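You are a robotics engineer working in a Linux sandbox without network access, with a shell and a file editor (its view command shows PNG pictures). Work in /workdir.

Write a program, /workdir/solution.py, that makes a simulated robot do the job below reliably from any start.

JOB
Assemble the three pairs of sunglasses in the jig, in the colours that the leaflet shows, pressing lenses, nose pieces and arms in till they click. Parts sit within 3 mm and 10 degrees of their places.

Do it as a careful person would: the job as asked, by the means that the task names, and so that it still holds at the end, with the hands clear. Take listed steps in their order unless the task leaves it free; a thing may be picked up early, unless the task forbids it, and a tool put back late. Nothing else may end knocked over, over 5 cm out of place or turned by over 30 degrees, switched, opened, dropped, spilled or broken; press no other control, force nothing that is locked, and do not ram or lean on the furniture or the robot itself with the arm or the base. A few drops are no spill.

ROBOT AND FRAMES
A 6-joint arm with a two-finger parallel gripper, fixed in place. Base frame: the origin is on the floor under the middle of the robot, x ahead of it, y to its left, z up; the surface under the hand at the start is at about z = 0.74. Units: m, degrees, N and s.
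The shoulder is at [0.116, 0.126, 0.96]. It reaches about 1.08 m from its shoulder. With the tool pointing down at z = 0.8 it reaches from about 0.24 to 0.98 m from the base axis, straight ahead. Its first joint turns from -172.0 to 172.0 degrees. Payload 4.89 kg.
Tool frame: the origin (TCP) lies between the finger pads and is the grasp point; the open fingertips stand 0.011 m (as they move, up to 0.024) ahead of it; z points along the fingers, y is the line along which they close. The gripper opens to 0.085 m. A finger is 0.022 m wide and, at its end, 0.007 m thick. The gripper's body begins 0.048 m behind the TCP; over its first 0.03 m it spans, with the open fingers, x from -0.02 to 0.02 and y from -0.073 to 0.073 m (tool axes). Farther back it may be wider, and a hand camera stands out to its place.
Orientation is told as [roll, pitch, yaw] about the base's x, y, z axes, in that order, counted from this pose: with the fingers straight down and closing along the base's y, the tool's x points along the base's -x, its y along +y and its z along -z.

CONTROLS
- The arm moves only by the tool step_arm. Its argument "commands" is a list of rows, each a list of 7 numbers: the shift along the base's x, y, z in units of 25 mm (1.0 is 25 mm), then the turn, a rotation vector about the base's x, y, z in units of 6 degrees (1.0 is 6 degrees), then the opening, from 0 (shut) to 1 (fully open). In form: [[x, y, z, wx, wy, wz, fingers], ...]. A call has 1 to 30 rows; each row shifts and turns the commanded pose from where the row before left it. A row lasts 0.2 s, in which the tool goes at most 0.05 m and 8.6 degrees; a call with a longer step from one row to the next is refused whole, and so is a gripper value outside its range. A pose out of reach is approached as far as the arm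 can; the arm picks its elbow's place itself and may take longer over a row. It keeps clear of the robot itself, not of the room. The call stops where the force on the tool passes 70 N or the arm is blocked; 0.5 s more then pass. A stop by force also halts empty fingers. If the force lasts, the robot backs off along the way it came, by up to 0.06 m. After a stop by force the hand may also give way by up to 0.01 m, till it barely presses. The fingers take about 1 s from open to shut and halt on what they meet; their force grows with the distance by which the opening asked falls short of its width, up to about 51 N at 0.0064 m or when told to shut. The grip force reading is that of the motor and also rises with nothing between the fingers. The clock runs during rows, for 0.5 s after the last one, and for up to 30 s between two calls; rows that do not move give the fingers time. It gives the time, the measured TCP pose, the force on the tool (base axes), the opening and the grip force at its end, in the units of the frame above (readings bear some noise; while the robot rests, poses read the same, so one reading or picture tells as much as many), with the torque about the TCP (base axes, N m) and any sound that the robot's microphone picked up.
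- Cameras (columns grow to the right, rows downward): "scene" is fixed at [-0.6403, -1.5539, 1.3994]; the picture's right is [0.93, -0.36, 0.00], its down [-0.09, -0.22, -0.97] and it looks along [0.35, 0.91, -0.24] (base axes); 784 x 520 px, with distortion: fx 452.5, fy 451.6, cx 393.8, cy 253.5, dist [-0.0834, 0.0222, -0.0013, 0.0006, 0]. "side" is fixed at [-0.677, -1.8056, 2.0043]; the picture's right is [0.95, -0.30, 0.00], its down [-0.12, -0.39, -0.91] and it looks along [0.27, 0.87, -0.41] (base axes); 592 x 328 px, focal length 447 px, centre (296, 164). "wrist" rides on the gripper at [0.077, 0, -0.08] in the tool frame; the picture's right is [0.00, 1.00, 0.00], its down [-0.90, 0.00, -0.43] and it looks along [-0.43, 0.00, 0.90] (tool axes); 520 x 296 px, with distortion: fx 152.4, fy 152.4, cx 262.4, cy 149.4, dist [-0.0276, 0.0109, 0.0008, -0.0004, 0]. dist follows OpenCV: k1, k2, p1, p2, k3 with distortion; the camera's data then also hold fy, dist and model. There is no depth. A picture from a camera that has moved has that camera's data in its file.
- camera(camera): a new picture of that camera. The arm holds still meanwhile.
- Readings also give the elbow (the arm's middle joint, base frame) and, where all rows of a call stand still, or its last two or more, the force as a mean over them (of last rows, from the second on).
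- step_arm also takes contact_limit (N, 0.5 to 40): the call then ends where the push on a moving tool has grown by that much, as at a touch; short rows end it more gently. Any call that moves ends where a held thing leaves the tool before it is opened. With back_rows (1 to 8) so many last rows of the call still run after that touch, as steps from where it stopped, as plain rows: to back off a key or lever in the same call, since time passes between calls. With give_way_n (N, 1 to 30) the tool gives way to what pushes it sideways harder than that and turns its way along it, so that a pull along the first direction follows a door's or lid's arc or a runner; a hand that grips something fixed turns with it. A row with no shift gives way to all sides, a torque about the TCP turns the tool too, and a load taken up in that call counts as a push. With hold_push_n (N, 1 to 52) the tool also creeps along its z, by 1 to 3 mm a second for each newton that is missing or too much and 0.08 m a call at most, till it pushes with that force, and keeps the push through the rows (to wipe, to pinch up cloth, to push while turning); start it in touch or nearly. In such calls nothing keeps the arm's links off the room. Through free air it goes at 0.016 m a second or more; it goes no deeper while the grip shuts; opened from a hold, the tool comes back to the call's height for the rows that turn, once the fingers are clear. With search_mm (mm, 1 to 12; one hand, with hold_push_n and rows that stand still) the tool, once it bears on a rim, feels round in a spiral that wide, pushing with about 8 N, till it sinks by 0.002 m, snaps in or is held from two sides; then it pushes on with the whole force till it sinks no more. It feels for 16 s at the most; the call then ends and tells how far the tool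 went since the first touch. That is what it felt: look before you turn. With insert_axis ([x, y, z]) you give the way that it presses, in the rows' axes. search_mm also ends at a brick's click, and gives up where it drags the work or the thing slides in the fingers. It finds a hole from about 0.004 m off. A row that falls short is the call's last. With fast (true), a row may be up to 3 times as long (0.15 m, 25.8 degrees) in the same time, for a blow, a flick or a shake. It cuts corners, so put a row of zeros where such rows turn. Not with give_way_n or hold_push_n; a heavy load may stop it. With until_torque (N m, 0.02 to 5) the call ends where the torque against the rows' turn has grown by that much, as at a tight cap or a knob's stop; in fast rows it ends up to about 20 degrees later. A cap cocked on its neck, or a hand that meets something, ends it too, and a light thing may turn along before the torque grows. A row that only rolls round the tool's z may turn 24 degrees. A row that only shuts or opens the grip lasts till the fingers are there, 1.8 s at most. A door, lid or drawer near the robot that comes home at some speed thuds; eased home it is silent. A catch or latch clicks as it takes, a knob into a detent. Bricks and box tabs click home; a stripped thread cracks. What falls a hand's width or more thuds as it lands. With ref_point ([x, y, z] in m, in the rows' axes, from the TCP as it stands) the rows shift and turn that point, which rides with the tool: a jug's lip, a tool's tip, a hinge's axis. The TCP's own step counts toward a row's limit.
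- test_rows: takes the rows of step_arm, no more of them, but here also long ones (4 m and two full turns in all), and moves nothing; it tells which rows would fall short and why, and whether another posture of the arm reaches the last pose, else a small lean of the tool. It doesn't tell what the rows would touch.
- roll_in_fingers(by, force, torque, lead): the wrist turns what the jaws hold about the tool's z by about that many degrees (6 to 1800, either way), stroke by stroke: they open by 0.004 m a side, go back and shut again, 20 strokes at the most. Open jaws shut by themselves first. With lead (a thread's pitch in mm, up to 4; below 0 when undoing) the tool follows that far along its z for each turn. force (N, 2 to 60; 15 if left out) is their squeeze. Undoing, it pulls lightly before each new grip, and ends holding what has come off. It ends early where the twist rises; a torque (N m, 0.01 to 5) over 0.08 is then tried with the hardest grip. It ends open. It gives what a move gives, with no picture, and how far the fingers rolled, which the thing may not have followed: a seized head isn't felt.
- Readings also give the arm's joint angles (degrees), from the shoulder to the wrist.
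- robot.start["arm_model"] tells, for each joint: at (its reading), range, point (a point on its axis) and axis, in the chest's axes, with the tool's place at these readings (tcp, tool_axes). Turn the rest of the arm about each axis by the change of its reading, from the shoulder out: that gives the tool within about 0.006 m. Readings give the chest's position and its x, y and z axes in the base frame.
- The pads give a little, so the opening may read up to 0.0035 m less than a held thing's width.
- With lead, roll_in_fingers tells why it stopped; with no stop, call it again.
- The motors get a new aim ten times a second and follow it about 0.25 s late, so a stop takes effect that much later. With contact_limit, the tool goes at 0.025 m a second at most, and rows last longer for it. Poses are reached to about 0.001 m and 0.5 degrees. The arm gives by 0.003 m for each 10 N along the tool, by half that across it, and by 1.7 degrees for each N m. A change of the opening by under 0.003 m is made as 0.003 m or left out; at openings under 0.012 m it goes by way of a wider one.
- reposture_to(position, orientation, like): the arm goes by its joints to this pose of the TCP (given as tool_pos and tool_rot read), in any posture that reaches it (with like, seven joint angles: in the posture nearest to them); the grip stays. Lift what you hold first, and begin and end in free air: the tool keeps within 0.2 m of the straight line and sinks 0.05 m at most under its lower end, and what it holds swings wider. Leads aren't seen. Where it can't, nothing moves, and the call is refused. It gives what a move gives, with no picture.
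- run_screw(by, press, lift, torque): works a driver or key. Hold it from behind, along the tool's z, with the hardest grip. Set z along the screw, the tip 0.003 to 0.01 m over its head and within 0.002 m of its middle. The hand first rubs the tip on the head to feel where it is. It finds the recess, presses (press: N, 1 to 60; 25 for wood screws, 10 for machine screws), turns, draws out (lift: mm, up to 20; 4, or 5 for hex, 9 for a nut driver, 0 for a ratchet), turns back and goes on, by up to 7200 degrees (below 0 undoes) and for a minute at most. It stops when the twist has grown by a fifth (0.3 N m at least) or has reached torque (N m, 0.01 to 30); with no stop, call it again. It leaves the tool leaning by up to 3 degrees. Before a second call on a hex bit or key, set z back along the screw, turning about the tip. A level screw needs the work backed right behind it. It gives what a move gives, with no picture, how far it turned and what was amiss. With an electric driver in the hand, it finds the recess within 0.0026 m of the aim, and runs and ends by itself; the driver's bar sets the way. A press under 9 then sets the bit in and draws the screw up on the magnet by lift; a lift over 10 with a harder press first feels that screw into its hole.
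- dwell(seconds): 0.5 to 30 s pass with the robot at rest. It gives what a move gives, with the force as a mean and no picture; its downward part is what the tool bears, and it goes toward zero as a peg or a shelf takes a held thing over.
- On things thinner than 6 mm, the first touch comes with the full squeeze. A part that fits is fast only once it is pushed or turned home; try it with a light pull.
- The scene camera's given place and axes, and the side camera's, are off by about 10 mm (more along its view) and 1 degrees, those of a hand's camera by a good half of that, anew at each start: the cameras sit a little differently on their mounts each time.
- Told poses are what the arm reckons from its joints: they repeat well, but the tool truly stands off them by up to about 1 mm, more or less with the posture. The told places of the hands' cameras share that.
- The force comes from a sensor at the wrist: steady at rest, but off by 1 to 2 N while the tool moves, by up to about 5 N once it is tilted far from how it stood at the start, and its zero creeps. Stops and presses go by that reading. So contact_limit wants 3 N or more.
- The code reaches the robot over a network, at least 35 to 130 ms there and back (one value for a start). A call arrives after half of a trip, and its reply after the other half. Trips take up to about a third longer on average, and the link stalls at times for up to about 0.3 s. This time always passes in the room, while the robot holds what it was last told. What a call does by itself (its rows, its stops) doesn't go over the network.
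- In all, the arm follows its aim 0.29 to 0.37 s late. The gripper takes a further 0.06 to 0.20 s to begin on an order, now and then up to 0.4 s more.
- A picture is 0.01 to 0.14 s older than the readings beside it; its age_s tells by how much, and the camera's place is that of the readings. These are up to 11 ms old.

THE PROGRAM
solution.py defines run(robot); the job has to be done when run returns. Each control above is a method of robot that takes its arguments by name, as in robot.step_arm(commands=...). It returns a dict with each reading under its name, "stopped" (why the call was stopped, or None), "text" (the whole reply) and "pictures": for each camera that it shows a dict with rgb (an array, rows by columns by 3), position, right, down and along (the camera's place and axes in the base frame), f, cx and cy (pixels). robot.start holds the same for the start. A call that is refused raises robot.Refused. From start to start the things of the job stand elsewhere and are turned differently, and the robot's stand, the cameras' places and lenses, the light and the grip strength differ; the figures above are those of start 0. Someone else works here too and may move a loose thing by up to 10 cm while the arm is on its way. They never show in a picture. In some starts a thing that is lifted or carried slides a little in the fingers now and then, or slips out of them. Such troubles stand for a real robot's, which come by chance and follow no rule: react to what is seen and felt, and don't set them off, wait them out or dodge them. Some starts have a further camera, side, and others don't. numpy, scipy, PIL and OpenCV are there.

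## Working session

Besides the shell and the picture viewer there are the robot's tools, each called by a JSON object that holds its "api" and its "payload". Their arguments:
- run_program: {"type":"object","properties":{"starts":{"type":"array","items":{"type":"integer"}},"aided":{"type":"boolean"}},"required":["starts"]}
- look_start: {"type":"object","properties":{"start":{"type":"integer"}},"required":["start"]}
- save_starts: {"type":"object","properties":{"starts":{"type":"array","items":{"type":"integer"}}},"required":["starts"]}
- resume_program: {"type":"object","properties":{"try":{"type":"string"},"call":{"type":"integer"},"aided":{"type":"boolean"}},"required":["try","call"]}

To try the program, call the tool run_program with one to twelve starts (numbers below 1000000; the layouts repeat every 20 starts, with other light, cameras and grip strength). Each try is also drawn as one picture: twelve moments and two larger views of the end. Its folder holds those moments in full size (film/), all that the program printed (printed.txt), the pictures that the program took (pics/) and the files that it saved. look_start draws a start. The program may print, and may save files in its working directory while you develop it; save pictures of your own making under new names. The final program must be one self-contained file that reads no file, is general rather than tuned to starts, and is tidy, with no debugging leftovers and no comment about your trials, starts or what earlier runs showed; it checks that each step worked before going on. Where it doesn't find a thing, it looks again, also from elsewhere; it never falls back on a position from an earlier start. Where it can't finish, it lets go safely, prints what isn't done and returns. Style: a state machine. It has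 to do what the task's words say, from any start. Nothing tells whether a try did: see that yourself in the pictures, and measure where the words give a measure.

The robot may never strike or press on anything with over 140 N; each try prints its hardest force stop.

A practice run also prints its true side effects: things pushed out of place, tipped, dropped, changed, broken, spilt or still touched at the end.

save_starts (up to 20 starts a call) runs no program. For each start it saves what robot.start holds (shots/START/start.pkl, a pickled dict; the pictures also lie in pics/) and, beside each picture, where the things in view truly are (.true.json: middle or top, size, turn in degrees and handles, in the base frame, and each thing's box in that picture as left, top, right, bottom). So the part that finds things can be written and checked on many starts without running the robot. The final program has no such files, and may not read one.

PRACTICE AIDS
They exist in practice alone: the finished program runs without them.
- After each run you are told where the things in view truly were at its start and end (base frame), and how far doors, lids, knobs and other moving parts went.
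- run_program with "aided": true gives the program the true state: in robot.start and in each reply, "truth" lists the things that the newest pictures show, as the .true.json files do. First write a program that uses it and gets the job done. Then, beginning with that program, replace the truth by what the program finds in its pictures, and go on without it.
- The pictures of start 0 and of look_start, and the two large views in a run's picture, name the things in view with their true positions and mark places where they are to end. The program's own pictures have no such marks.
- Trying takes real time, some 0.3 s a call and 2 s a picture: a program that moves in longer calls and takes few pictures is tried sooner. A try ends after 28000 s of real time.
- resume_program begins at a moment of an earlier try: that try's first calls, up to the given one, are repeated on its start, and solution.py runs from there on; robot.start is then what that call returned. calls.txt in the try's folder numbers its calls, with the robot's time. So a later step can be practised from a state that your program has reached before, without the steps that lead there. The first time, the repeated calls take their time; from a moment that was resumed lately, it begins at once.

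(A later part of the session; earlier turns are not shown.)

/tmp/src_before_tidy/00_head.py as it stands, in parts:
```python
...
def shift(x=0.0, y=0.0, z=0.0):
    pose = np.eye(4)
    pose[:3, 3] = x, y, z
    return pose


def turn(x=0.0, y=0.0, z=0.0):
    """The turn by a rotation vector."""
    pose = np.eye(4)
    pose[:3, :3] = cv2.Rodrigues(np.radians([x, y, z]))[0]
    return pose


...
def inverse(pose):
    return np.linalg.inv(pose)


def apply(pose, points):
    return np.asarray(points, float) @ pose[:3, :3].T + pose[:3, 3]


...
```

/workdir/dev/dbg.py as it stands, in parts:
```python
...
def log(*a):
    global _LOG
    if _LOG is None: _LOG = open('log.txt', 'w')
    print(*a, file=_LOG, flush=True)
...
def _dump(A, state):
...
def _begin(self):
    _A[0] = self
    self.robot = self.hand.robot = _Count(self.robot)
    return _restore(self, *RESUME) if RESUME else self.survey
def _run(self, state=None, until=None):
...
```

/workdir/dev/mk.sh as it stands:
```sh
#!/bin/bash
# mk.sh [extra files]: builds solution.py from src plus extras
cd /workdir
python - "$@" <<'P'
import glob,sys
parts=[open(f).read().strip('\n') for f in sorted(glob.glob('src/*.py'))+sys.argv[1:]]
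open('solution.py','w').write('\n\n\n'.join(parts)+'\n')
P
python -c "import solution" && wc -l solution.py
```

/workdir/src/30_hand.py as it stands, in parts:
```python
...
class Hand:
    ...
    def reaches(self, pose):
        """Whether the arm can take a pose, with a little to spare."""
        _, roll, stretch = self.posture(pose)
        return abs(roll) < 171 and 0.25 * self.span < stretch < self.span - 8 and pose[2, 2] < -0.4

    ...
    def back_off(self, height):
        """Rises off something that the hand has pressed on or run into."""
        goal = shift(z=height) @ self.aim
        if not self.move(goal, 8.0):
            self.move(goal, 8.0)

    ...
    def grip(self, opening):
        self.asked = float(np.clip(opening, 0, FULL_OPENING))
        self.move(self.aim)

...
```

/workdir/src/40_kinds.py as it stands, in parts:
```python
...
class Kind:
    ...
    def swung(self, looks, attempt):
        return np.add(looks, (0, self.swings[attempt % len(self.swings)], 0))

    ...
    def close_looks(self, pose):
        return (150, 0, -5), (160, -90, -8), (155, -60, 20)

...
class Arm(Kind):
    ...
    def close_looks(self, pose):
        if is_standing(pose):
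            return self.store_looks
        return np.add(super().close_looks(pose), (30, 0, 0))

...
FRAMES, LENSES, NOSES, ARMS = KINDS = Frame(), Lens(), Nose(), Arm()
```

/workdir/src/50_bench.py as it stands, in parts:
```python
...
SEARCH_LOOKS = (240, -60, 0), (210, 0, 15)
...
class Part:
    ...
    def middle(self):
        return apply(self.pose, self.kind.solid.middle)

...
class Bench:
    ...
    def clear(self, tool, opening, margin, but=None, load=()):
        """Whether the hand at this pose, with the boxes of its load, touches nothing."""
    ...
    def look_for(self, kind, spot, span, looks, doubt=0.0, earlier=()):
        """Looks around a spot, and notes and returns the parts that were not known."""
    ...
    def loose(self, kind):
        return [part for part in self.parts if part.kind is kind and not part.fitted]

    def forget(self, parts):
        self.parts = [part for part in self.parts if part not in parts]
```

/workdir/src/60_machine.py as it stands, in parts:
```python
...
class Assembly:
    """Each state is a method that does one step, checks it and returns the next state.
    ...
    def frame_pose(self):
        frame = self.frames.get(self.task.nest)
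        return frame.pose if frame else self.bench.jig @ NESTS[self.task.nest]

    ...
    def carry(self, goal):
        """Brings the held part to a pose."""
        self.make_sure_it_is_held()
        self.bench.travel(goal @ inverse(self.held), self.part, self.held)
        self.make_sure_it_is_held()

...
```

View /workdir/v/a.png

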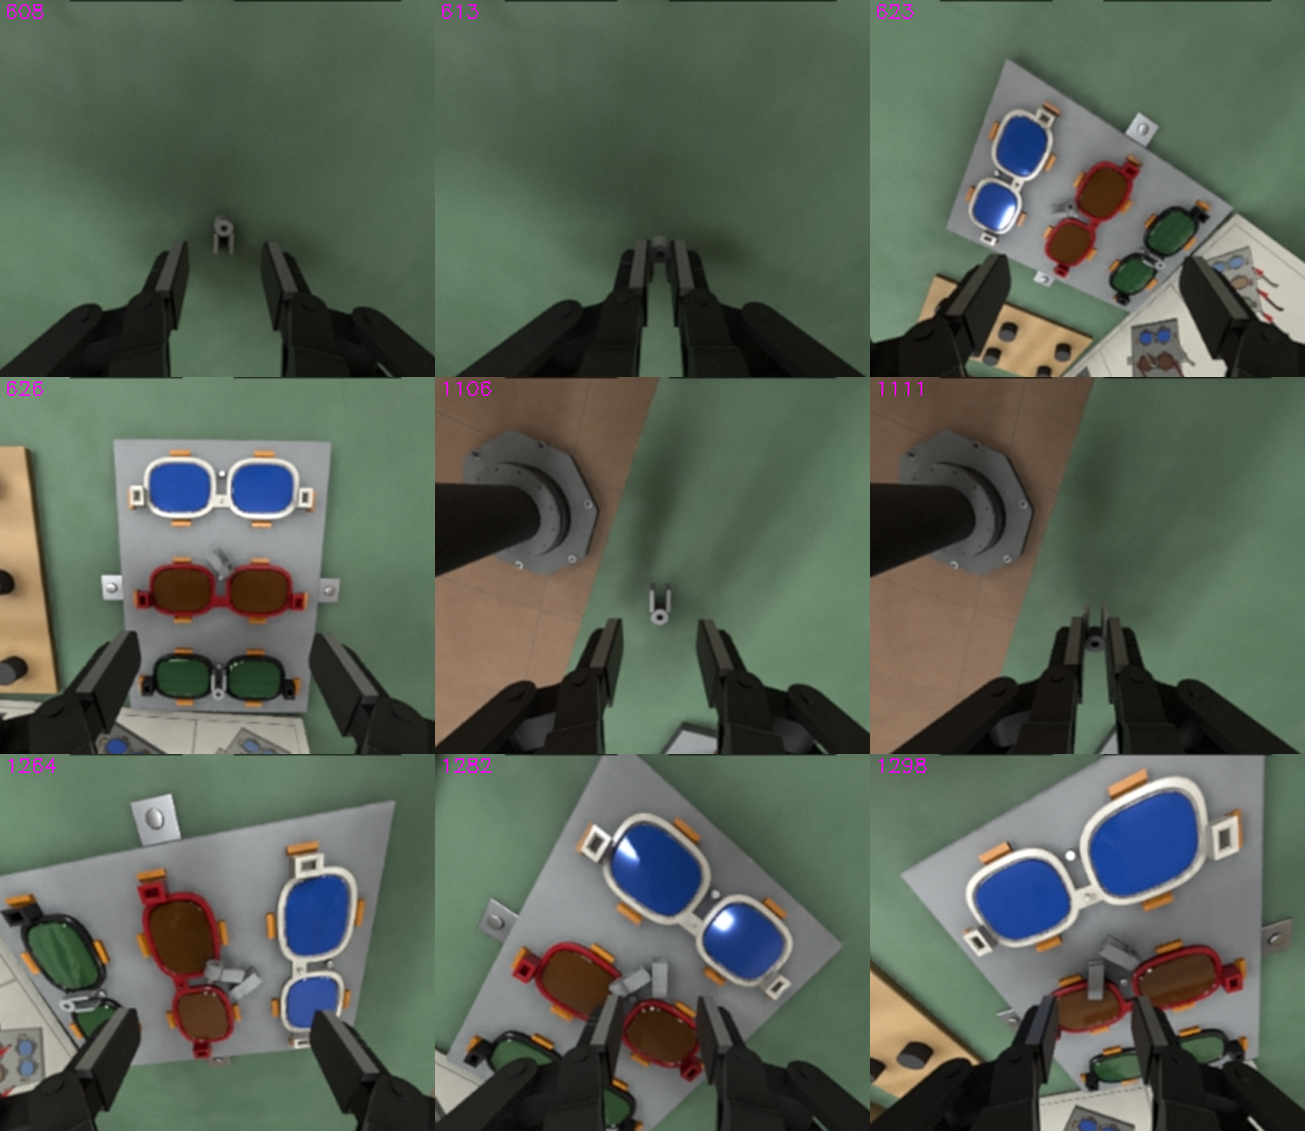

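```bash
cd /workdir && cat dev/slips.py; grep -B4 -E "SETBACK (it slipped|a move was stopped.*left)" runs/0[23]*/log.txt | grep -E "\] .*nose|SETBACK" | grep -A1 "nose" | grep -v "^--" | cut -c1-150 | tail -40; python - <<'EOF'
import glob,json,numpy as np
r='runs/038_start115'
cams=[l.split() for l in open(r+'/calls.txt')]
ci=[i for i,c in enumerate(cams) if c[-1]=='camera']
P=sorted(int(s.split('/')[-1].split('_')[0]) for s in glob.glob(r+'/pics/*_wrist.json'))
print(len(ci),len(P),P[:5])
P=P[len(P)-len(ci):]
for n in (613,1111):
    i=ci[P.index(n)]; print(n,[' '.join(c) for c in cams[i-6:i+10]])
EOF
```

```text
import glob,re,sys,collections
picks=collections.Counter()
for run in sorted(glob.glob('/workdir/runs/'+sys.argv[1])):
    try: L=open(run+'/log.txt').read().split('\n')
    except: continue
    st=None;out=[];n=0;tp=0
    for i,l in enumerate(L):
        m=re.match(r'\[(\d+)s ?(c\d+)?\] (\w+) (.*)',l)
        if m:
            st=m
            k=next((k for k in ('frame','lens','nose','arm') if k in m[4]),None)
            if m[3]=='gauge': picks[k]+=1;n+=1;tp=int(m[1])
        if st and '!!' in l and 'left the tool' in l or 'slipped out' in l:
            z=re.search(r'\[ *(\S+) +(\S+) +(\S+) *\]',l)
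            out.append(f"{k}/{st[3]}/{st[2]}/{z and z[3]}")
    if n>3: print(run.split('/')[-1],n,*out[:7])
print(picks)
runs/029_start1/log.txt-[1482s c997] gauge nose piece of pair 2
runs/029_start1/log.txt-[1482s c998] align nose piece of pair 2
runs/029_start1/log.txt:   SETBACK it slipped out of the fingers
runs/030_start13/log.txt-[1222s c810] gauge nose piece of pair 1
runs/030_start13/log.txt-[1222s c811] align nose piece of pair 1
runs/030_start13/log.txt:   SETBACK it slipped out of the fingers
runs/036_start21/log.txt-[1026s c724] gauge nose piece of pair 1
runs/036_start21/log.txt-[1026s c725] align nose piece of pair 1
runs/036_start21/log.txt:   SETBACK it slipped out of the fingers
runs/036_start38/log.txt-[808s c540] gauge nose piece of pair 2
runs/036_start38/log.txt-[808s c541] align nose piece of pair 2
runs/036_start38/log.txt:   SETBACK it slipped out of the fingers
runs/037_start27/log.txt-[923s c638] gauge nose piece of pair 3
runs/037_start27/log.txt-[923s c639] align nose piece of pair 3
runs/037_start27/log.txt:   SETBACK it slipped out of the fingers
452 453 [0, 3, 7, 9, 12]
613 ['556 801.2 s step_arm', '557 801.3 s camera', '558 802.8 s step_arm', '559 806.5 s step_arm', '560 808.0 s step_arm', '561 809.1 s step_arm', '562 809.1 s camera', '563 810.4 s step_arm', '564 817.0 s step_arm', '565 818.1 s step_arm', '566 819.0 s step_arm', '567 820.1 s step_arm', '568 821.6 s step_arm', '569 823.5 s step_arm', '570 828.0 s step_arm', '571 828.0 s camera']
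1111 ['1041 1590.0 s step_arm', '1042 1590.1 s camera', '1043 1591.7 s step_arm', '1044 1595.3 s step_arm', '1045 1596.8 s step_arm', '1046 1597.9 s step_arm', '1047 1598.0 s camera', '1048 1599.1 s step_arm', '1049 1602.0 s step_arm', '1050 1602.9 s step_arm', '1051 1604.6 s step_arm', '1052 1606.1 s step_arm', '1053 1608.2 s step_arm', '1054 1609.0 s step_arm', '1055 1609.1 s camera', '1056 1610.1 s step_arm']
```

```bash
cd /workdir && for r in 029_start1 030_start13 036_start21 036_start38 037_start27; do echo == $r; grep -B6 -A9 -m3 "SETBACK it slipped" runs/$r/log.txt | awk '/gauge nose/{p=1} p' | head -13 | grep -vE "choose|recover" | cut -c1-165; done; python dev/slips.py '03[0-9]*' | cut -c1-200
```

```text
== 029_start1
[1482s c997] gauge nose piece of pair 2
   fit sight_held nose #260 q0.70 [788.  267.4 767.1] y123.3 t0.3 d[-0.4  0.1 -0. ] r[ 0.  -0.   0.4] | true-est [ 0.2 -0.3  0.4] y123.0 t0
[1482s c998] align nose piece of pair 2
   SETBACK it slipped out of the fingers
[1493s c1003] search nose piece of pair 2
   look #262 nose piece [760.2 -70.2 740.2] 130 
       [9.4 9.5 9.4] q0.82 [ 866.4 -115.3  765.9] y175.3 t52.5 | true-est [-20.4  37.3  -2.7] y-89.0 t0 
       [9.  8.9 9. ] q0.76 [742.2 -69.8 752.7] y-104.8 t7.3 | true-est [0.1 0.1 0.7] y-104.0 t11
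   look #265 nose piece [ 863.4 -108.6  762.7] 24
   look #268 nose piece [735.3 -68.2 756.4] 24 
       [4.6 4.3 4.2] q0.81 [742.4 -69.6 753.1] y-105.1 t7.3 | true-est [-0.1 -0.1  0.2] y-104.0 t11
== 030_start13
[1222s c810] gauge nose piece of pair 1
   fit sight_held nose #197 q0.53 [526.3 356.1 768.4] y160.4 t0.2 d[ 0.7 -0.3 -0. ] r[ 0.  -0.  -0.4] | true-est [-0.6  0.3  0.1] y160.0 t0
[1222s c811] align nose piece of pair 1
   SETBACK it slipped out of the fingers
[1232s c816] search nose piece of pair 1
   look #199 nose piece [ 576.2 -120.2  740.1] 130
   look #200 nose piece [505.9 -80.4 740.1] 130
   look #201 nose piece [675.9 -80.6 740.1] 130
   look #202 nose piece [ 505.7 -260.4  740.1] 130
   look #203 nose piece [ 675.7 -260.6  740.1] 130
   look #204 nose piece [656.1  79.4 740.1] 130
== 036_start21
[1026s c724] gauge nose piece of pair 1
   fit sight_held nose #157 q0.66 [786.7 268.3 767. ] y122.5 t0.2 d[-0.4 -0.1 -0. ] r[ 0.  -0.1  0.1] | true-est [ 0.4 -0.1  0.5] y122.0 t0
[1026s c725] align nose piece of pair 1
   SETBACK it slipped out of the fingers
[1036s c730] search nose piece of pair 1
   look #159 nose piece [675.6 -69.9 740.4] 130 
       [8.4 8.5 8.7] q0.70 [667.2 -69.1 755.5] y-67.5 t0.1 | true-est [ 0.3  1.8 -2. ] y-66.0 t18
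   look #162 nose piece [661.1 -71.7 760. ] 24 
       [5.2 5.1 5.3] q0.65 [667.2 -69.  755. ] y-69.1 t0.3 | true-est [ 0.3  1.5 -1.5] y-66.0 t18
[1055s c745] locate nose piece of pair 1
== 036_start38
[808s c540] gauge nose piece of pair 2
   fit sight_held nose #125 q0.68 [506.  405.4 766.9] y41.6 t0.1 d[-0.7 -0.2 -0. ] r[-0.  -0.  -0.1] | true-est [ 1.3 -0.2  1.6] y42.0 t0
[808s c541] align nose piece of pair 2
   SETBACK it slipped out of the fingers
[818s c546] search nose piece of pair 2
   look #127 nose piece [610.1 -20.9 739.4] 130 
       [9.7 9.7 9.7] q0.82 [601.7 -25.6 754.4] y-109.9 t0.1 | true-est [0.9 0.2 1.1] y-110.0 t1 
       [8.2 7.3 6.5] q0.55 [539.4  25.8 759.9] y0.3 t81.1 | true-est [ 52.1 -41.9   1.4] y-110.0 t1 
       [9.5 9.6 9.7] q0.54 [714.7 -63.2 754. ] y-172.1 t35.0 | true-est [-120.2   34.5    0.2] y-110.0 t1
   look #130 nose piece [595.4 -23.3 758.9] 24 
       [6.2 6.1 6.1] q0.78 [601.6 -25.5 754.4] y-109.7 t0.1 | true-est [1.  0.2 1.1] y-110.0 t1
== 037_start27
[923s c638] gauge nose piece of pair 3
   fit sight_held nose #148 q0.59 [749.9 323.9 767.8] y56.3 t0.1 d[ 0.1 -0.  -0. ] r[-0.  -0.   0.3] | true-est [ 0.2 -0.  -0.3] y56.0 t0
[923s c639] align nose piece of pair 3
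   SETBACK it slipped out of the fingers
[933s c644] search nose piece of pair 3
   look #150 nose piece [746.  -18.9 740.2] 130 
       [9.1 9.4 9.5] q0.82 [737.  -13.5 755.1] y-75.1 t0.1 | true-est [-0.2  0.3  0.4] y-75.0 t0
   look #153 nose piece [730.6 -15.2 759.6] 24 
       [5.4 5.3 5.2] q0.83 [737.1 -13.7 755.2] y-74.7 t0.3 | true-est [-0.3  0.5  0.3] y-75.0 t0
[953s c659] locate nose piece of pair 3
030_start10 19 arm/pick/c680/913.4
030_start11 21
030_start12 30 arm/gauge/c642/911.4 arm/gauge/c806/913. arm/pick/c850/771.7 arm/pick/c867/772. arm/pick/c901/771.8 arm/gauge/c1019/913.4 arm/gauge/c1078/912.5
030_start13 24 lens/press/c295/779. nose/align/c811/None arm/gauge/c1485/913.8 arm/pick/c1546/768.2
030_start8 22
030_start9 32
033_start14 10 lens/set_aside/c338/None
033_start15 24 lens/pick/c488/788.4 lens/pick/c521/788.1 lens/pick/c554/788.9 lens/pick/c587/788.6 lens/pick/c620/788.5 lens/pick/c653/787.9 lens/pick/c686/788.8
033_start16 30 arm/set_aside/c1360/None arm/pick/c1443/913.9 arm/gauge/c1491/912.7
033_start17 41 frame/align/c210/798. lens/set_aside/c1559/810.2 lens/pick/c1791/809.7
036_start20 19
036_start21 26 frame/align/c227/798.4 nose/align/c725/None arm/gauge/c1126/913.1
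036_start22 21
036_start23 22
036_start38 21 nose/align/c541/None
036_start39 20
037_start26 27 lens/press/c318/778.8 arm/gauge/c780/913.4 arm/gauge/c958/912.9 arm/pick/c1030/912.9
037_start27 27 frame/align/c208/810.3 frame/align/c275/811. nose/align/c639/None arm/pick/c911/913.6 arm/gauge/c974/913.4
037_start28 22
037_start29 19
037_start31 30
037_start33 20
039_start110 14 arm/gauge/c996/913.3
039_start115 19
Counter({'lens': 208, 'arm': 175, 'nose': 98, 'frame': 82})
```

```bash
cd /workdir && cat dev/drop.py dev/x4.py; ls -d runs/*/shots00.pk | cut -d/ -f2 | tr '\n' ' '; df -h /workdir | tail -1; grep -l "nose" runs/*/log.txt | while read f; do n=$(grep -A3 "look #.*nose.* 24" $f | grep -E "true-est \[ ?-?[0-3]\.[0-9 ] +-?[0-3]\.[0-9 ] +-?[0-9]\..* t([3-9][0-9]|1[0-4][0-9])\b" | wc -l); [ $n -gt 0 ] && echo $f $n; done
```

```text
# drops a carried part at a random moment, at most once for each task
MAXFAIL, MAXT = 40, 7000
_rng = []; _dropped = set(); _rows = Hand.rows_along
def _rows2(self, poses):
    rows, A = _rows(self, poses), _A[0]
    if not _rng: _rng.append(np.random.default_rng(int(abs(self.pose[:3, 3]).sum() * 10) + SEED))
    names = [_sys._getframe(k).f_code.co_name for k in range(1, 7)]
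    if 'carry' in names and A.task not in _dropped and A.grip.direct and apart(poses[0], poses[-1]) > 60:
        _dropped.add(A.task)
        if _rng[0].random() < DROP.get(A.task.kind.name, 0):
            k = max(0, int(_rng[0].integers(len(rows))) - 1); log('   DROP', k, len(rows), desc(poses[k]))
            for r in rows[k:]: r[6] = (self.opening + 9) / 85
            self.cut = poses[min(k + 3, len(poses) - 1)]
            return rows[:k + 3]
    return rows
Hand.rows_along = _rows2
_glide = Hand.glide
def _glide2(self, goal, stride=40.0):
    self.cut = None; _glide(self, goal, stride)
    if self.cut is not None:
        self.aim = self.cut; self.asked = self.opening; raise Setback('DROPPED')
Hand.glide = _glide2
SEED, DROP = 1, {'lens': 0.45, 'frame': 0.25, 'nose piece': 0.25, 'arm': 0.05}
030_start11 030_start12 030_start13 030_start9 032_start11 033_start14 033_start15 033_start16 033_start17 034_start15 035_start15 036_start20 036_start21 036_start22 036_start23 036_start38 036_start39 037_start26 037_start27 037_start28 037_start29 037_start31 037_start33 039_start110 039_start115 /dev/vda        252G  6.1G   76G   8% /
```

```bash
cd /workdir && cat > dev/x7.py <<'EOF'
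# gathers pictures of nose pieces that were dropped on the jig
def _run7(A):
    rng = np.random.default_rng(int(abs(A.hand.pose[:3, 3]).sum() * 1000) + int(A.robot.start['pictures']['wrist']['rgb'].sum() % 1000))
    state = _begin(A); b, h = A.bench, A.hand; dropped = 0
    while state and dropped < 3:
        state = _run(A, state, until=['align', 'inspect', 'put_off', 'search'])
        if state is None or state == A.inspect or A.task.kind is ARMS or (A.task.kind is NOSES and state != A.align): break
        if A.task.kind is not NOSES:
            try: state = state()
            except Setback: state = A.recover
            continue
        for k in range(500):
            at = A.frame_pose() @ A.seat @ shift(*rng.normal(0, 7 if dropped != 1 else 25, 2))
            goal = shift(z=22 + k / 12) @ at @ turn(z=rng.uniform(-60, 60)) @ turn(y=rng.choice([-1, 1]) * rng.uniform(38, 58))
            tool = goal @ inverse(A.held)
            if h.reaches(tool) and b.clear(tool, 30, 4, A.part): break
        try: A.carry(goal)
        except Setback: pass
        h.grip(24); A.held = None; h.back_off(50); b.forget([A.part]); A.task.tries = 99; dropped += 1; state = A.choose
    for t in A.tasks: t.tries = 0
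    spot = apply(b.jig, [0, 0, 0]); A.lost_at = spot
    log(f"[{h.t:.0f}s c{A.robot.n}] choose GATHER"); _dump(A, A.choose)
    for a in range(2): b.look_for(NOSES, spot, 130, NOSES.swung(SEARCH_LOOKS, a), 0.08)
    T = [t for t in h.truth if 'nose' in t['name']]; print([(t['centre'], t['tilt']) for t in T])
    ph = [p.middle() for p in b.loose(NOSES) if min(np.linalg.norm(np.array(t['centre']) * 1000 - p.middle()) for t in T) > 20]
    for s in [np.array(t['centre']) * 1000 for t in T]:
        for a in range(2): b.forget(b.loose(NOSES)); b.look_for(NOSES, s + rng.normal(0, 3, 3), 24, NOSES.swung(NOSES.close_looks(None), a), 0.08)
    for s in ph[:2]: b.forget(b.loose(NOSES)); b.look_for(NOSES, s, 24, NOSES.close_looks(None), 0.08)
Assembly.run = _run7
EOF
dev/mk.sh dev/dbg.py dev/x7.py
```

```text
2042 solution.py
```

{"api": "run_program", "payload": {"starts": [115,41,42,43,46,47], "aided": true}}

```text
start 115: the program ran to its end; ended at 929 s after 626 calls; force stops 0; side effects: none; picture: runs/040_start115/film.png
truly, at the start (base frame, m): black frame middle [0.596, 0.123, 0.747], turned 178.0 degrees; red frame middle [0.642, 0.503, 0.747], turned -135.0 degrees; white frame middle [0.793, 0.223, 0.747], turned -109.0 degrees; green lens middle [0.515, -0.222, 0.763], turned -90.0 degrees; green lens middle [0.576, -0.297, 0.757], turned -90.0 degrees; brown lens middle [0.515, -0.296, 0.763], turned -80.0 degrees; brown lens middle [0.685, -0.222, 0.763], turned -90.0 degrees; blue lens middle [0.596, -0.219, 0.763], turned -96.0 degrees; blue lens middle [0.685, -0.287, 0.763], turned -90.0 degrees; nose piece middle [0.549, 0.271, 0.745], turned -28.0 degrees; nose piece middle [0.62, 0.321, 0.745], turned 114.0 degrees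; nose piece middle [0.414, 0.174, 0.745], turned -158.0 degrees; black arm middle [0.66, -0.411, 0.814], turned 0.0 degrees; black arm middle [0.54, -0.411, 0.814], turned 0.0 degrees; red arm middle [0.5, -0.411, 0.814], turned 0.0 degrees; red arm middle [0.62, -0.411, 0.814], turned 0.0 degrees
truly, at the end (base frame, m): black frame middle [0.691, -0.02, 0.757], turned -90.0 degrees; red frame middle [0.606, -0.02, 0.757], turned -90.0 degrees; white frame middle [0.52, -0.02, 0.757], turned -89.0 degrees; green lens middle [0.691, 0.014, 0.754], turned -91.0 degrees; green lens middle [0.691, -0.054, 0.754], turned -91.0 degrees; brown lens middle [0.605, 0.014, 0.754], turned -89.0 degrees; brown lens middle [0.606, -0.054, 0.754], turned -90.0 degrees; blue lens middle [0.52, -0.054, 0.754], turned -88.0 degrees; blue lens middle [0.52, 0.014, 0.754], turned -89.0 degrees; nose piece middle [0.694, -0.017, 0.761], turned -112.0 degrees; nose piece middle [0.631, 0.208, 0.745], turned -109.0 degrees; nose piece middle [0.604, 0.021, 0.76], turned -95.0 degrees; black arm middle [0.66, -0.411, 0.814], turned 0.0 degrees; black arm middle [0.54, -0.411, 0.814], turned 0.0 degrees; red arm middle [0.5, -0.411, 0.814], turned 0.0 degrees; red arm middle [0.62, -0.411, 0.814], turned 0.0 degrees
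[([0.694, -0.017, 0.761], 5), ([0.604, 0.021, 0.76], 0)]

start 41: the program ran to its end; ended at 1068 s after 729 calls; force stops 0; side effects: none; picture: runs/040_start41/film.png
truly, at the start (base frame, m): black frame middle [0.696, 0.134, 0.747], turned -93.0 degrees; red frame middle [0.588, 0.257, 0.747], turned 52.0 degrees; white frame middle [0.924, 0.1, 0.747], turned 21.0 degrees; green lens middle [0.665, -0.273, 0.763], turned -90.0 degrees; green lens middle [0.75, -0.338, 0.763], turned -90.0 degrees; brown lens middle [0.658, -0.349, 0.763], turned -89.0 degrees; brown lens middle [0.83, -0.26, 0.762], turned -91.0 degrees; blue lens middle [0.75, -0.273, 0.763], turned -90.0 degrees; blue lens middle [0.835, -0.344, 0.763], turned -96.0 degrees; nose piece middle [0.78, 0.107, 0.745], turned -4.0 degrees; nose piece middle [0.577, 0.113, 0.745], turned 56.0 degrees; nose piece middle [0.794, 0.272, 0.745], turned 122.0 degrees; black arm middle [0.81, -0.461, 0.814], turned 0.0 degrees; black arm middle [0.69, -0.461, 0.814], turned 0.0 degrees; red arm middle [0.65, -0.461, 0.814], turned 0.0 degrees; red arm middle [0.77, -0.461, 0.814], turned 0.0 degrees
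truly, at the end (base frame, m): black frame middle [0.84, -0.07, 0.757], turned -90.0 degrees; red frame middle [0.755, -0.07, 0.757], turned -90.0 degrees; white frame middle [0.67, -0.07, 0.757], turned -90.0 degrees; green lens middle [0.841, -0.104, 0.754], turned -92.0 degrees; green lens middle [0.84, -0.036, 0.754], turned -90.0 degrees; brown lens middle [0.755, -0.104, 0.754], turned -90.0 degrees; brown lens middle [0.754, -0.036, 0.754], turned -90.0 degrees; blue lens middle [0.67, -0.104, 0.754], turned -92.0 degrees; blue lens middle [0.669, -0.036, 0.754], turned -89.0 degrees; nose piece middle [0.719, -0.043, 0.756], turned 170.0 degrees; nose piece middle [0.841, -0.06, 0.762], turned -107.0 degrees; nose piece middle [0.778, -0.078, 0.759], turned -145.0 degrees; black arm middle [0.81, -0.461, 0.814], turned 0.0 degrees; black arm middle [0.69, -0.461, 0.814], turned 0.0 degrees; red arm middle [0.65, -0.461, 0.814], turned 0.0 degrees; red arm middle [0.77, -0.461, 0.814], turned 0.0 degrees
[([0.719, -0.043, 0.756], 19), ([0.841, -0.06, 0.762], 30), ([0.778, -0.078, 0.759], 90)]

start 42: the program ran to its end; ended at 1014 s after 683 calls; force stops 0; side effects: none; picture: runs/040_start42/film.png
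truly, at the start (base frame, m): black frame middle [0.628, 0.308, 0.747], turned 70.0 degrees; red frame middle [0.541, 0.155, 0.747], turned -34.0 degrees; white frame middle [0.984, 0.244, 0.747], turned -95.0 degrees; green lens middle [0.609, -0.26, 0.762], turned -94.0 degrees; green lens middle [0.7, -0.337, 0.763], turned -90.0 degrees; brown lens middle [0.615, -0.327, 0.763], turned -85.0 degrees; brown lens middle [0.783, -0.26, 0.763], turned -86.0 degrees; blue lens middle [0.691, -0.264, 0.763], turned -98.0 degrees; blue lens middle [0.781, -0.34, 0.763], turned -93.0 degrees; nose piece middle [0.549, 0.062, 0.745], turned 158.0 degrees; nose piece middle [0.644, 0.138, 0.745], turned -162.0 degrees; nose piece middle [0.829, 0.073, 0.745], turned 83.0 degrees; black arm middle [0.76, -0.461, 0.814], turned 0.0 degrees; black arm middle [0.64, -0.461, 0.814], turned 0.0 degrees; red arm middle [0.6, -0.461, 0.814], turned 0.0 degrees; red arm middle [0.72, -0.461, 0.814], turned 0.0 degrees
truly, at the end (base frame, m): black frame middle [0.79, -0.07, 0.757], turned -91.0 degrees; red frame middle [0.705, -0.07, 0.757], turned -90.0 degrees; white frame middle [0.62, -0.07, 0.757], turned -90.0 degrees; green lens middle [0.79, -0.104, 0.754], turned -90.0 degrees; green lens middle [0.79, -0.036, 0.754], turned -89.0 degrees; brown lens middle [0.705, -0.036, 0.754], turned -89.0 degrees; brown lens middle [0.705, -0.104, 0.754], turned -89.0 degrees; blue lens middle [0.62, -0.104, 0.754], turned -89.0 degrees; blue lens middle [0.62, -0.036, 0.754], turned -90.0 degrees; nose piece middle [0.612, -0.083, 0.76], turned -70.0 degrees; nose piece middle [0.65, -0.061, 0.756], turned -25.0 degrees; nose piece middle [0.812, -0.06, 0.758], turned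 -87.0 degrees; black arm middle [0.76, -0.461, 0.814], turned 0.0 degrees; black arm middle [0.64, -0.461, 0.814], turned 0.0 degrees; red arm middle [0.6, -0.461, 0.814], turned 0.0 degrees; red arm middle [0.72, -0.461, 0.814], turned 0.0 degrees
[([0.612, -0.083, 0.76], 0), ([0.65, -0.061, 0.756], 87), ([0.812, -0.06, 0.758], 21)]

start 43: the program ran to its end; ended at 1073 s after 679 calls; force stops 0; side effects: none; picture: runs/040_start43/film.png
truly, at the start (base frame, m): black frame middle [0.442, 0.058, 0.747], turned 83.0 degrees; red frame middle [0.472, 0.329, 0.747], turned -111.0 degrees; white frame middle [0.669, 0.241, 0.747], turned -104.0 degrees; green lens middle [0.517, -0.263, 0.763], turned -93.0 degrees; green lens middle [0.625, -0.346, 0.757], turned -85.0 degrees; brown lens middle [0.52, -0.342, 0.763], turned -79.0 degrees; brown lens middle [0.68, -0.26, 0.763], turned -86.0 degrees; blue lens middle [0.603, -0.27, 0.763], turned -82.0 degrees; blue lens middle [0.685, -0.338, 0.763], turned -90.0 degrees; nose piece middle [0.541, 0.162, 0.745], turned -157.0 degrees; nose piece middle [0.599, 0.079, 0.745], turned 55.0 degrees; black arm middle [0.66, -0.461, 0.814], turned 0.0 degrees; black arm middle [0.54, -0.461, 0.814], turned 0.0 degrees; red arm middle [0.5, -0.461, 0.814], turned 0.0 degrees; red arm middle [0.62, -0.461, 0.814], turned 0.0 degrees; white arm middle [0.58, -0.461, 0.814], turned 0.0 degrees
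truly, at the end (base frame, m): black frame middle [0.69, -0.071, 0.757], turned -90.0 degrees; red frame middle [0.605, -0.07, 0.757], turned -91.0 degrees; white frame middle [0.52, -0.071, 0.757], turned -90.0 degrees; green lens middle [0.69, -0.037, 0.754], turned -90.0 degrees; green lens middle [0.69, -0.105, 0.754], turned -91.0 degrees; brown lens middle [0.605, -0.036, 0.754], turned -92.0 degrees; brown lens middle [0.604, -0.104, 0.754], turned -90.0 degrees; blue lens middle [0.52, -0.105, 0.754], turned -89.0 degrees; blue lens middle [0.52, -0.037, 0.754], turned -90.0 degrees; nose piece middle [0.723, -0.082, 0.754], turned 99.0 degrees; nose piece middle [0.604, -0.061, 0.761], turned -140.0 degrees; nose piece middle [0.527, -0.085, 0.76], turned -103.0 degrees; black arm middle [0.66, -0.461, 0.814], turned 0.0 degrees; black arm middle [0.54, -0.461, 0.814], turned 0.0 degrees; red arm middle [0.5, -0.461, 0.814], turned 0.0 degrees; red arm middle [0.62, -0.461, 0.814], turned 0.0 degrees
723s locate brown lens of pair 2: it is no longer where it was
[([0.723, -0.082, 0.754], 180), ([0.604, -0.061, 0.761], 87), ([0.527, -0.085, 0.76], 0)]

start 46: the program ran to its end; ended at 1114 s after 726 calls; force stops 0; side effects: none; picture: runs/040_start46/film.png
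truly, at the start (base frame, m): black frame middle [0.655, 0.101, 0.747], turned -124.0 degrees; red frame middle [0.511, 0.16, 0.747], turned 112.0 degrees; white frame middle [0.719, 0.293, 0.747], turned 77.0 degrees; green lens middle [0.543, -0.314, 0.756], turned -85.0 degrees; green lens middle [0.607, -0.399, 0.763], turned -100.0 degrees; brown lens middle [0.515, -0.388, 0.763], turned -90.0 degrees; brown lens middle [0.685, -0.313, 0.763], turned -98.0 degrees; blue lens middle [0.6, -0.323, 0.763], turned -90.0 degrees; blue lens middle [0.686, -0.391, 0.763], turned -87.0 degrees; nose piece middle [0.561, 0.358, 0.745], turned 18.0 degrees; nose piece middle [0.65, 0.263, 0.745], turned -170.0 degrees; nose piece middle [0.581, 0.268, 0.745], turned 55.0 degrees; black arm middle [0.66, -0.511, 0.814], turned 0.0 degrees; black arm middle [0.54, -0.511, 0.814], turned 0.0 degrees; red arm middle [0.5, -0.511, 0.814], turned 0.0 degrees; red arm middle [0.62, -0.511, 0.814], turned 0.0 degrees
truly, at the end (base frame, m): black frame middle [0.69, -0.121, 0.757], turned -90.0 degrees; red frame middle [0.605, -0.12, 0.757], turned -90.0 degrees; white frame middle [0.52, -0.121, 0.757], turned -90.0 degrees; green lens middle [0.69, -0.087, 0.754], turned -91.0 degrees; green lens middle [0.69, -0.155, 0.754], turned -90.0 degrees; brown lens middle [0.605, -0.086, 0.754], turned -89.0 degrees; brown lens middle [0.606, -0.154, 0.754], turned -87.0 degrees; blue lens middle [0.52, -0.155, 0.754], turned -90.0 degrees; blue lens middle [0.52, -0.087, 0.754], turned -93.0 degrees; nose piece middle [0.63, -0.134, 0.758], turned 75.0 degrees; nose piece middle [0.519, -0.127, 0.76], turned -109.0 degrees; nose piece middle [0.7, -0.113, 0.762], turned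 -84.0 degrees; black arm middle [0.66, -0.511, 0.814], turned 0.0 degrees; black arm middle [0.54, -0.511, 0.814], turned 0.0 degrees; red arm middle [0.5, -0.511, 0.814], turned 0.0 degrees; red arm middle [0.62, -0.511, 0.814], turned 0.0 degrees
757s pick green lens of pair 3: the fingers missed it
[([0.63, -0.134, 0.758], 160), ([0.519, -0.127, 0.76], 1), ([0.7, -0.113, 0.762], 33)]

start 47: the program ran to its end; ended at 1341 s after 857 calls; force stops 0; side effects: none; picture: runs/040_start47/film.png
truly, at the start (base frame, m): black frame middle [0.877, -0.033, 0.747], turned -101.0 degrees; red frame middle [0.571, 0.501, 0.747], turned -176.0 degrees; white frame middle [0.834, 0.217, 0.747], turned -9.0 degrees; green lens middle [0.596, -0.21, 0.749], turned -91.0 degrees; green lens middle [0.649, -0.293, 0.763], turned -102.0 degrees; brown lens middle [0.572, -0.282, 0.763], turned -106.0 degrees; brown lens middle [0.713, -0.215, 0.758], turned -89.0 degrees; blue lens middle [0.65, -0.222, 0.763], turned -90.0 degrees; blue lens middle [0.735, -0.288, 0.763], turned -90.0 degrees; nose piece middle [0.644, 0.143, 0.745], turned 55.0 degrees; nose piece middle [0.558, 0.246, 0.745], turned -16.0 degrees; nose piece middle [0.755, 0.32, 0.745], turned 56.0 degrees; black arm middle [0.71, -0.411, 0.814], turned 0.0 degrees; black arm middle [0.59, -0.411, 0.814], turned 0.0 degrees; red arm middle [0.55, -0.411, 0.814], turned 0.0 degrees; red arm middle [0.67, -0.411, 0.814], turned 0.0 degrees
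truly, at the end (base frame, m): black frame middle [0.74, -0.02, 0.757], turned -89.0 degrees; red frame middle [0.655, -0.02, 0.757], turned -90.0 degrees; white frame middle [0.569, -0.019, 0.757], turned -90.0 degrees; green lens middle [0.74, -0.054, 0.754], turned -89.0 degrees; green lens middle [0.74, 0.014, 0.754], turned -91.0 degrees; brown lens middle [0.655, 0.014, 0.754], turned -88.0 degrees; brown lens middle [0.655, -0.054, 0.754], turned -90.0 degrees; blue lens middle [0.569, -0.053, 0.754], turned -89.0 degrees; blue lens middle [0.569, 0.015, 0.754], turned -90.0 degrees; nose piece middle [0.648, -0.018, 0.76], turned -129.0 degrees; nose piece middle [0.734, -0.015, 0.76], turned -100.0 degrees; nose piece middle [0.575, -0.009, 0.762], turned -106.0 degrees; black arm middle [0.71, -0.411, 0.814], turned 0.0 degrees; black arm middle [0.59, -0.411, 0.814], turned 0.0 degrees; red arm middle [0.55, -0.411, 0.814], turned 0.0 degrees; red arm middle [0.67, -0.411, 0.814], turned 0.0 degrees
442s set_aside black frame of pair 3: a move was stopped: stopped in row 4: the held thing left the tool; th
[([0.648, -0.018, 0.76], 70), ([0.734, -0.015, 0.76], 1), ([0.575, -0.009, 0.762], 28)]
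```

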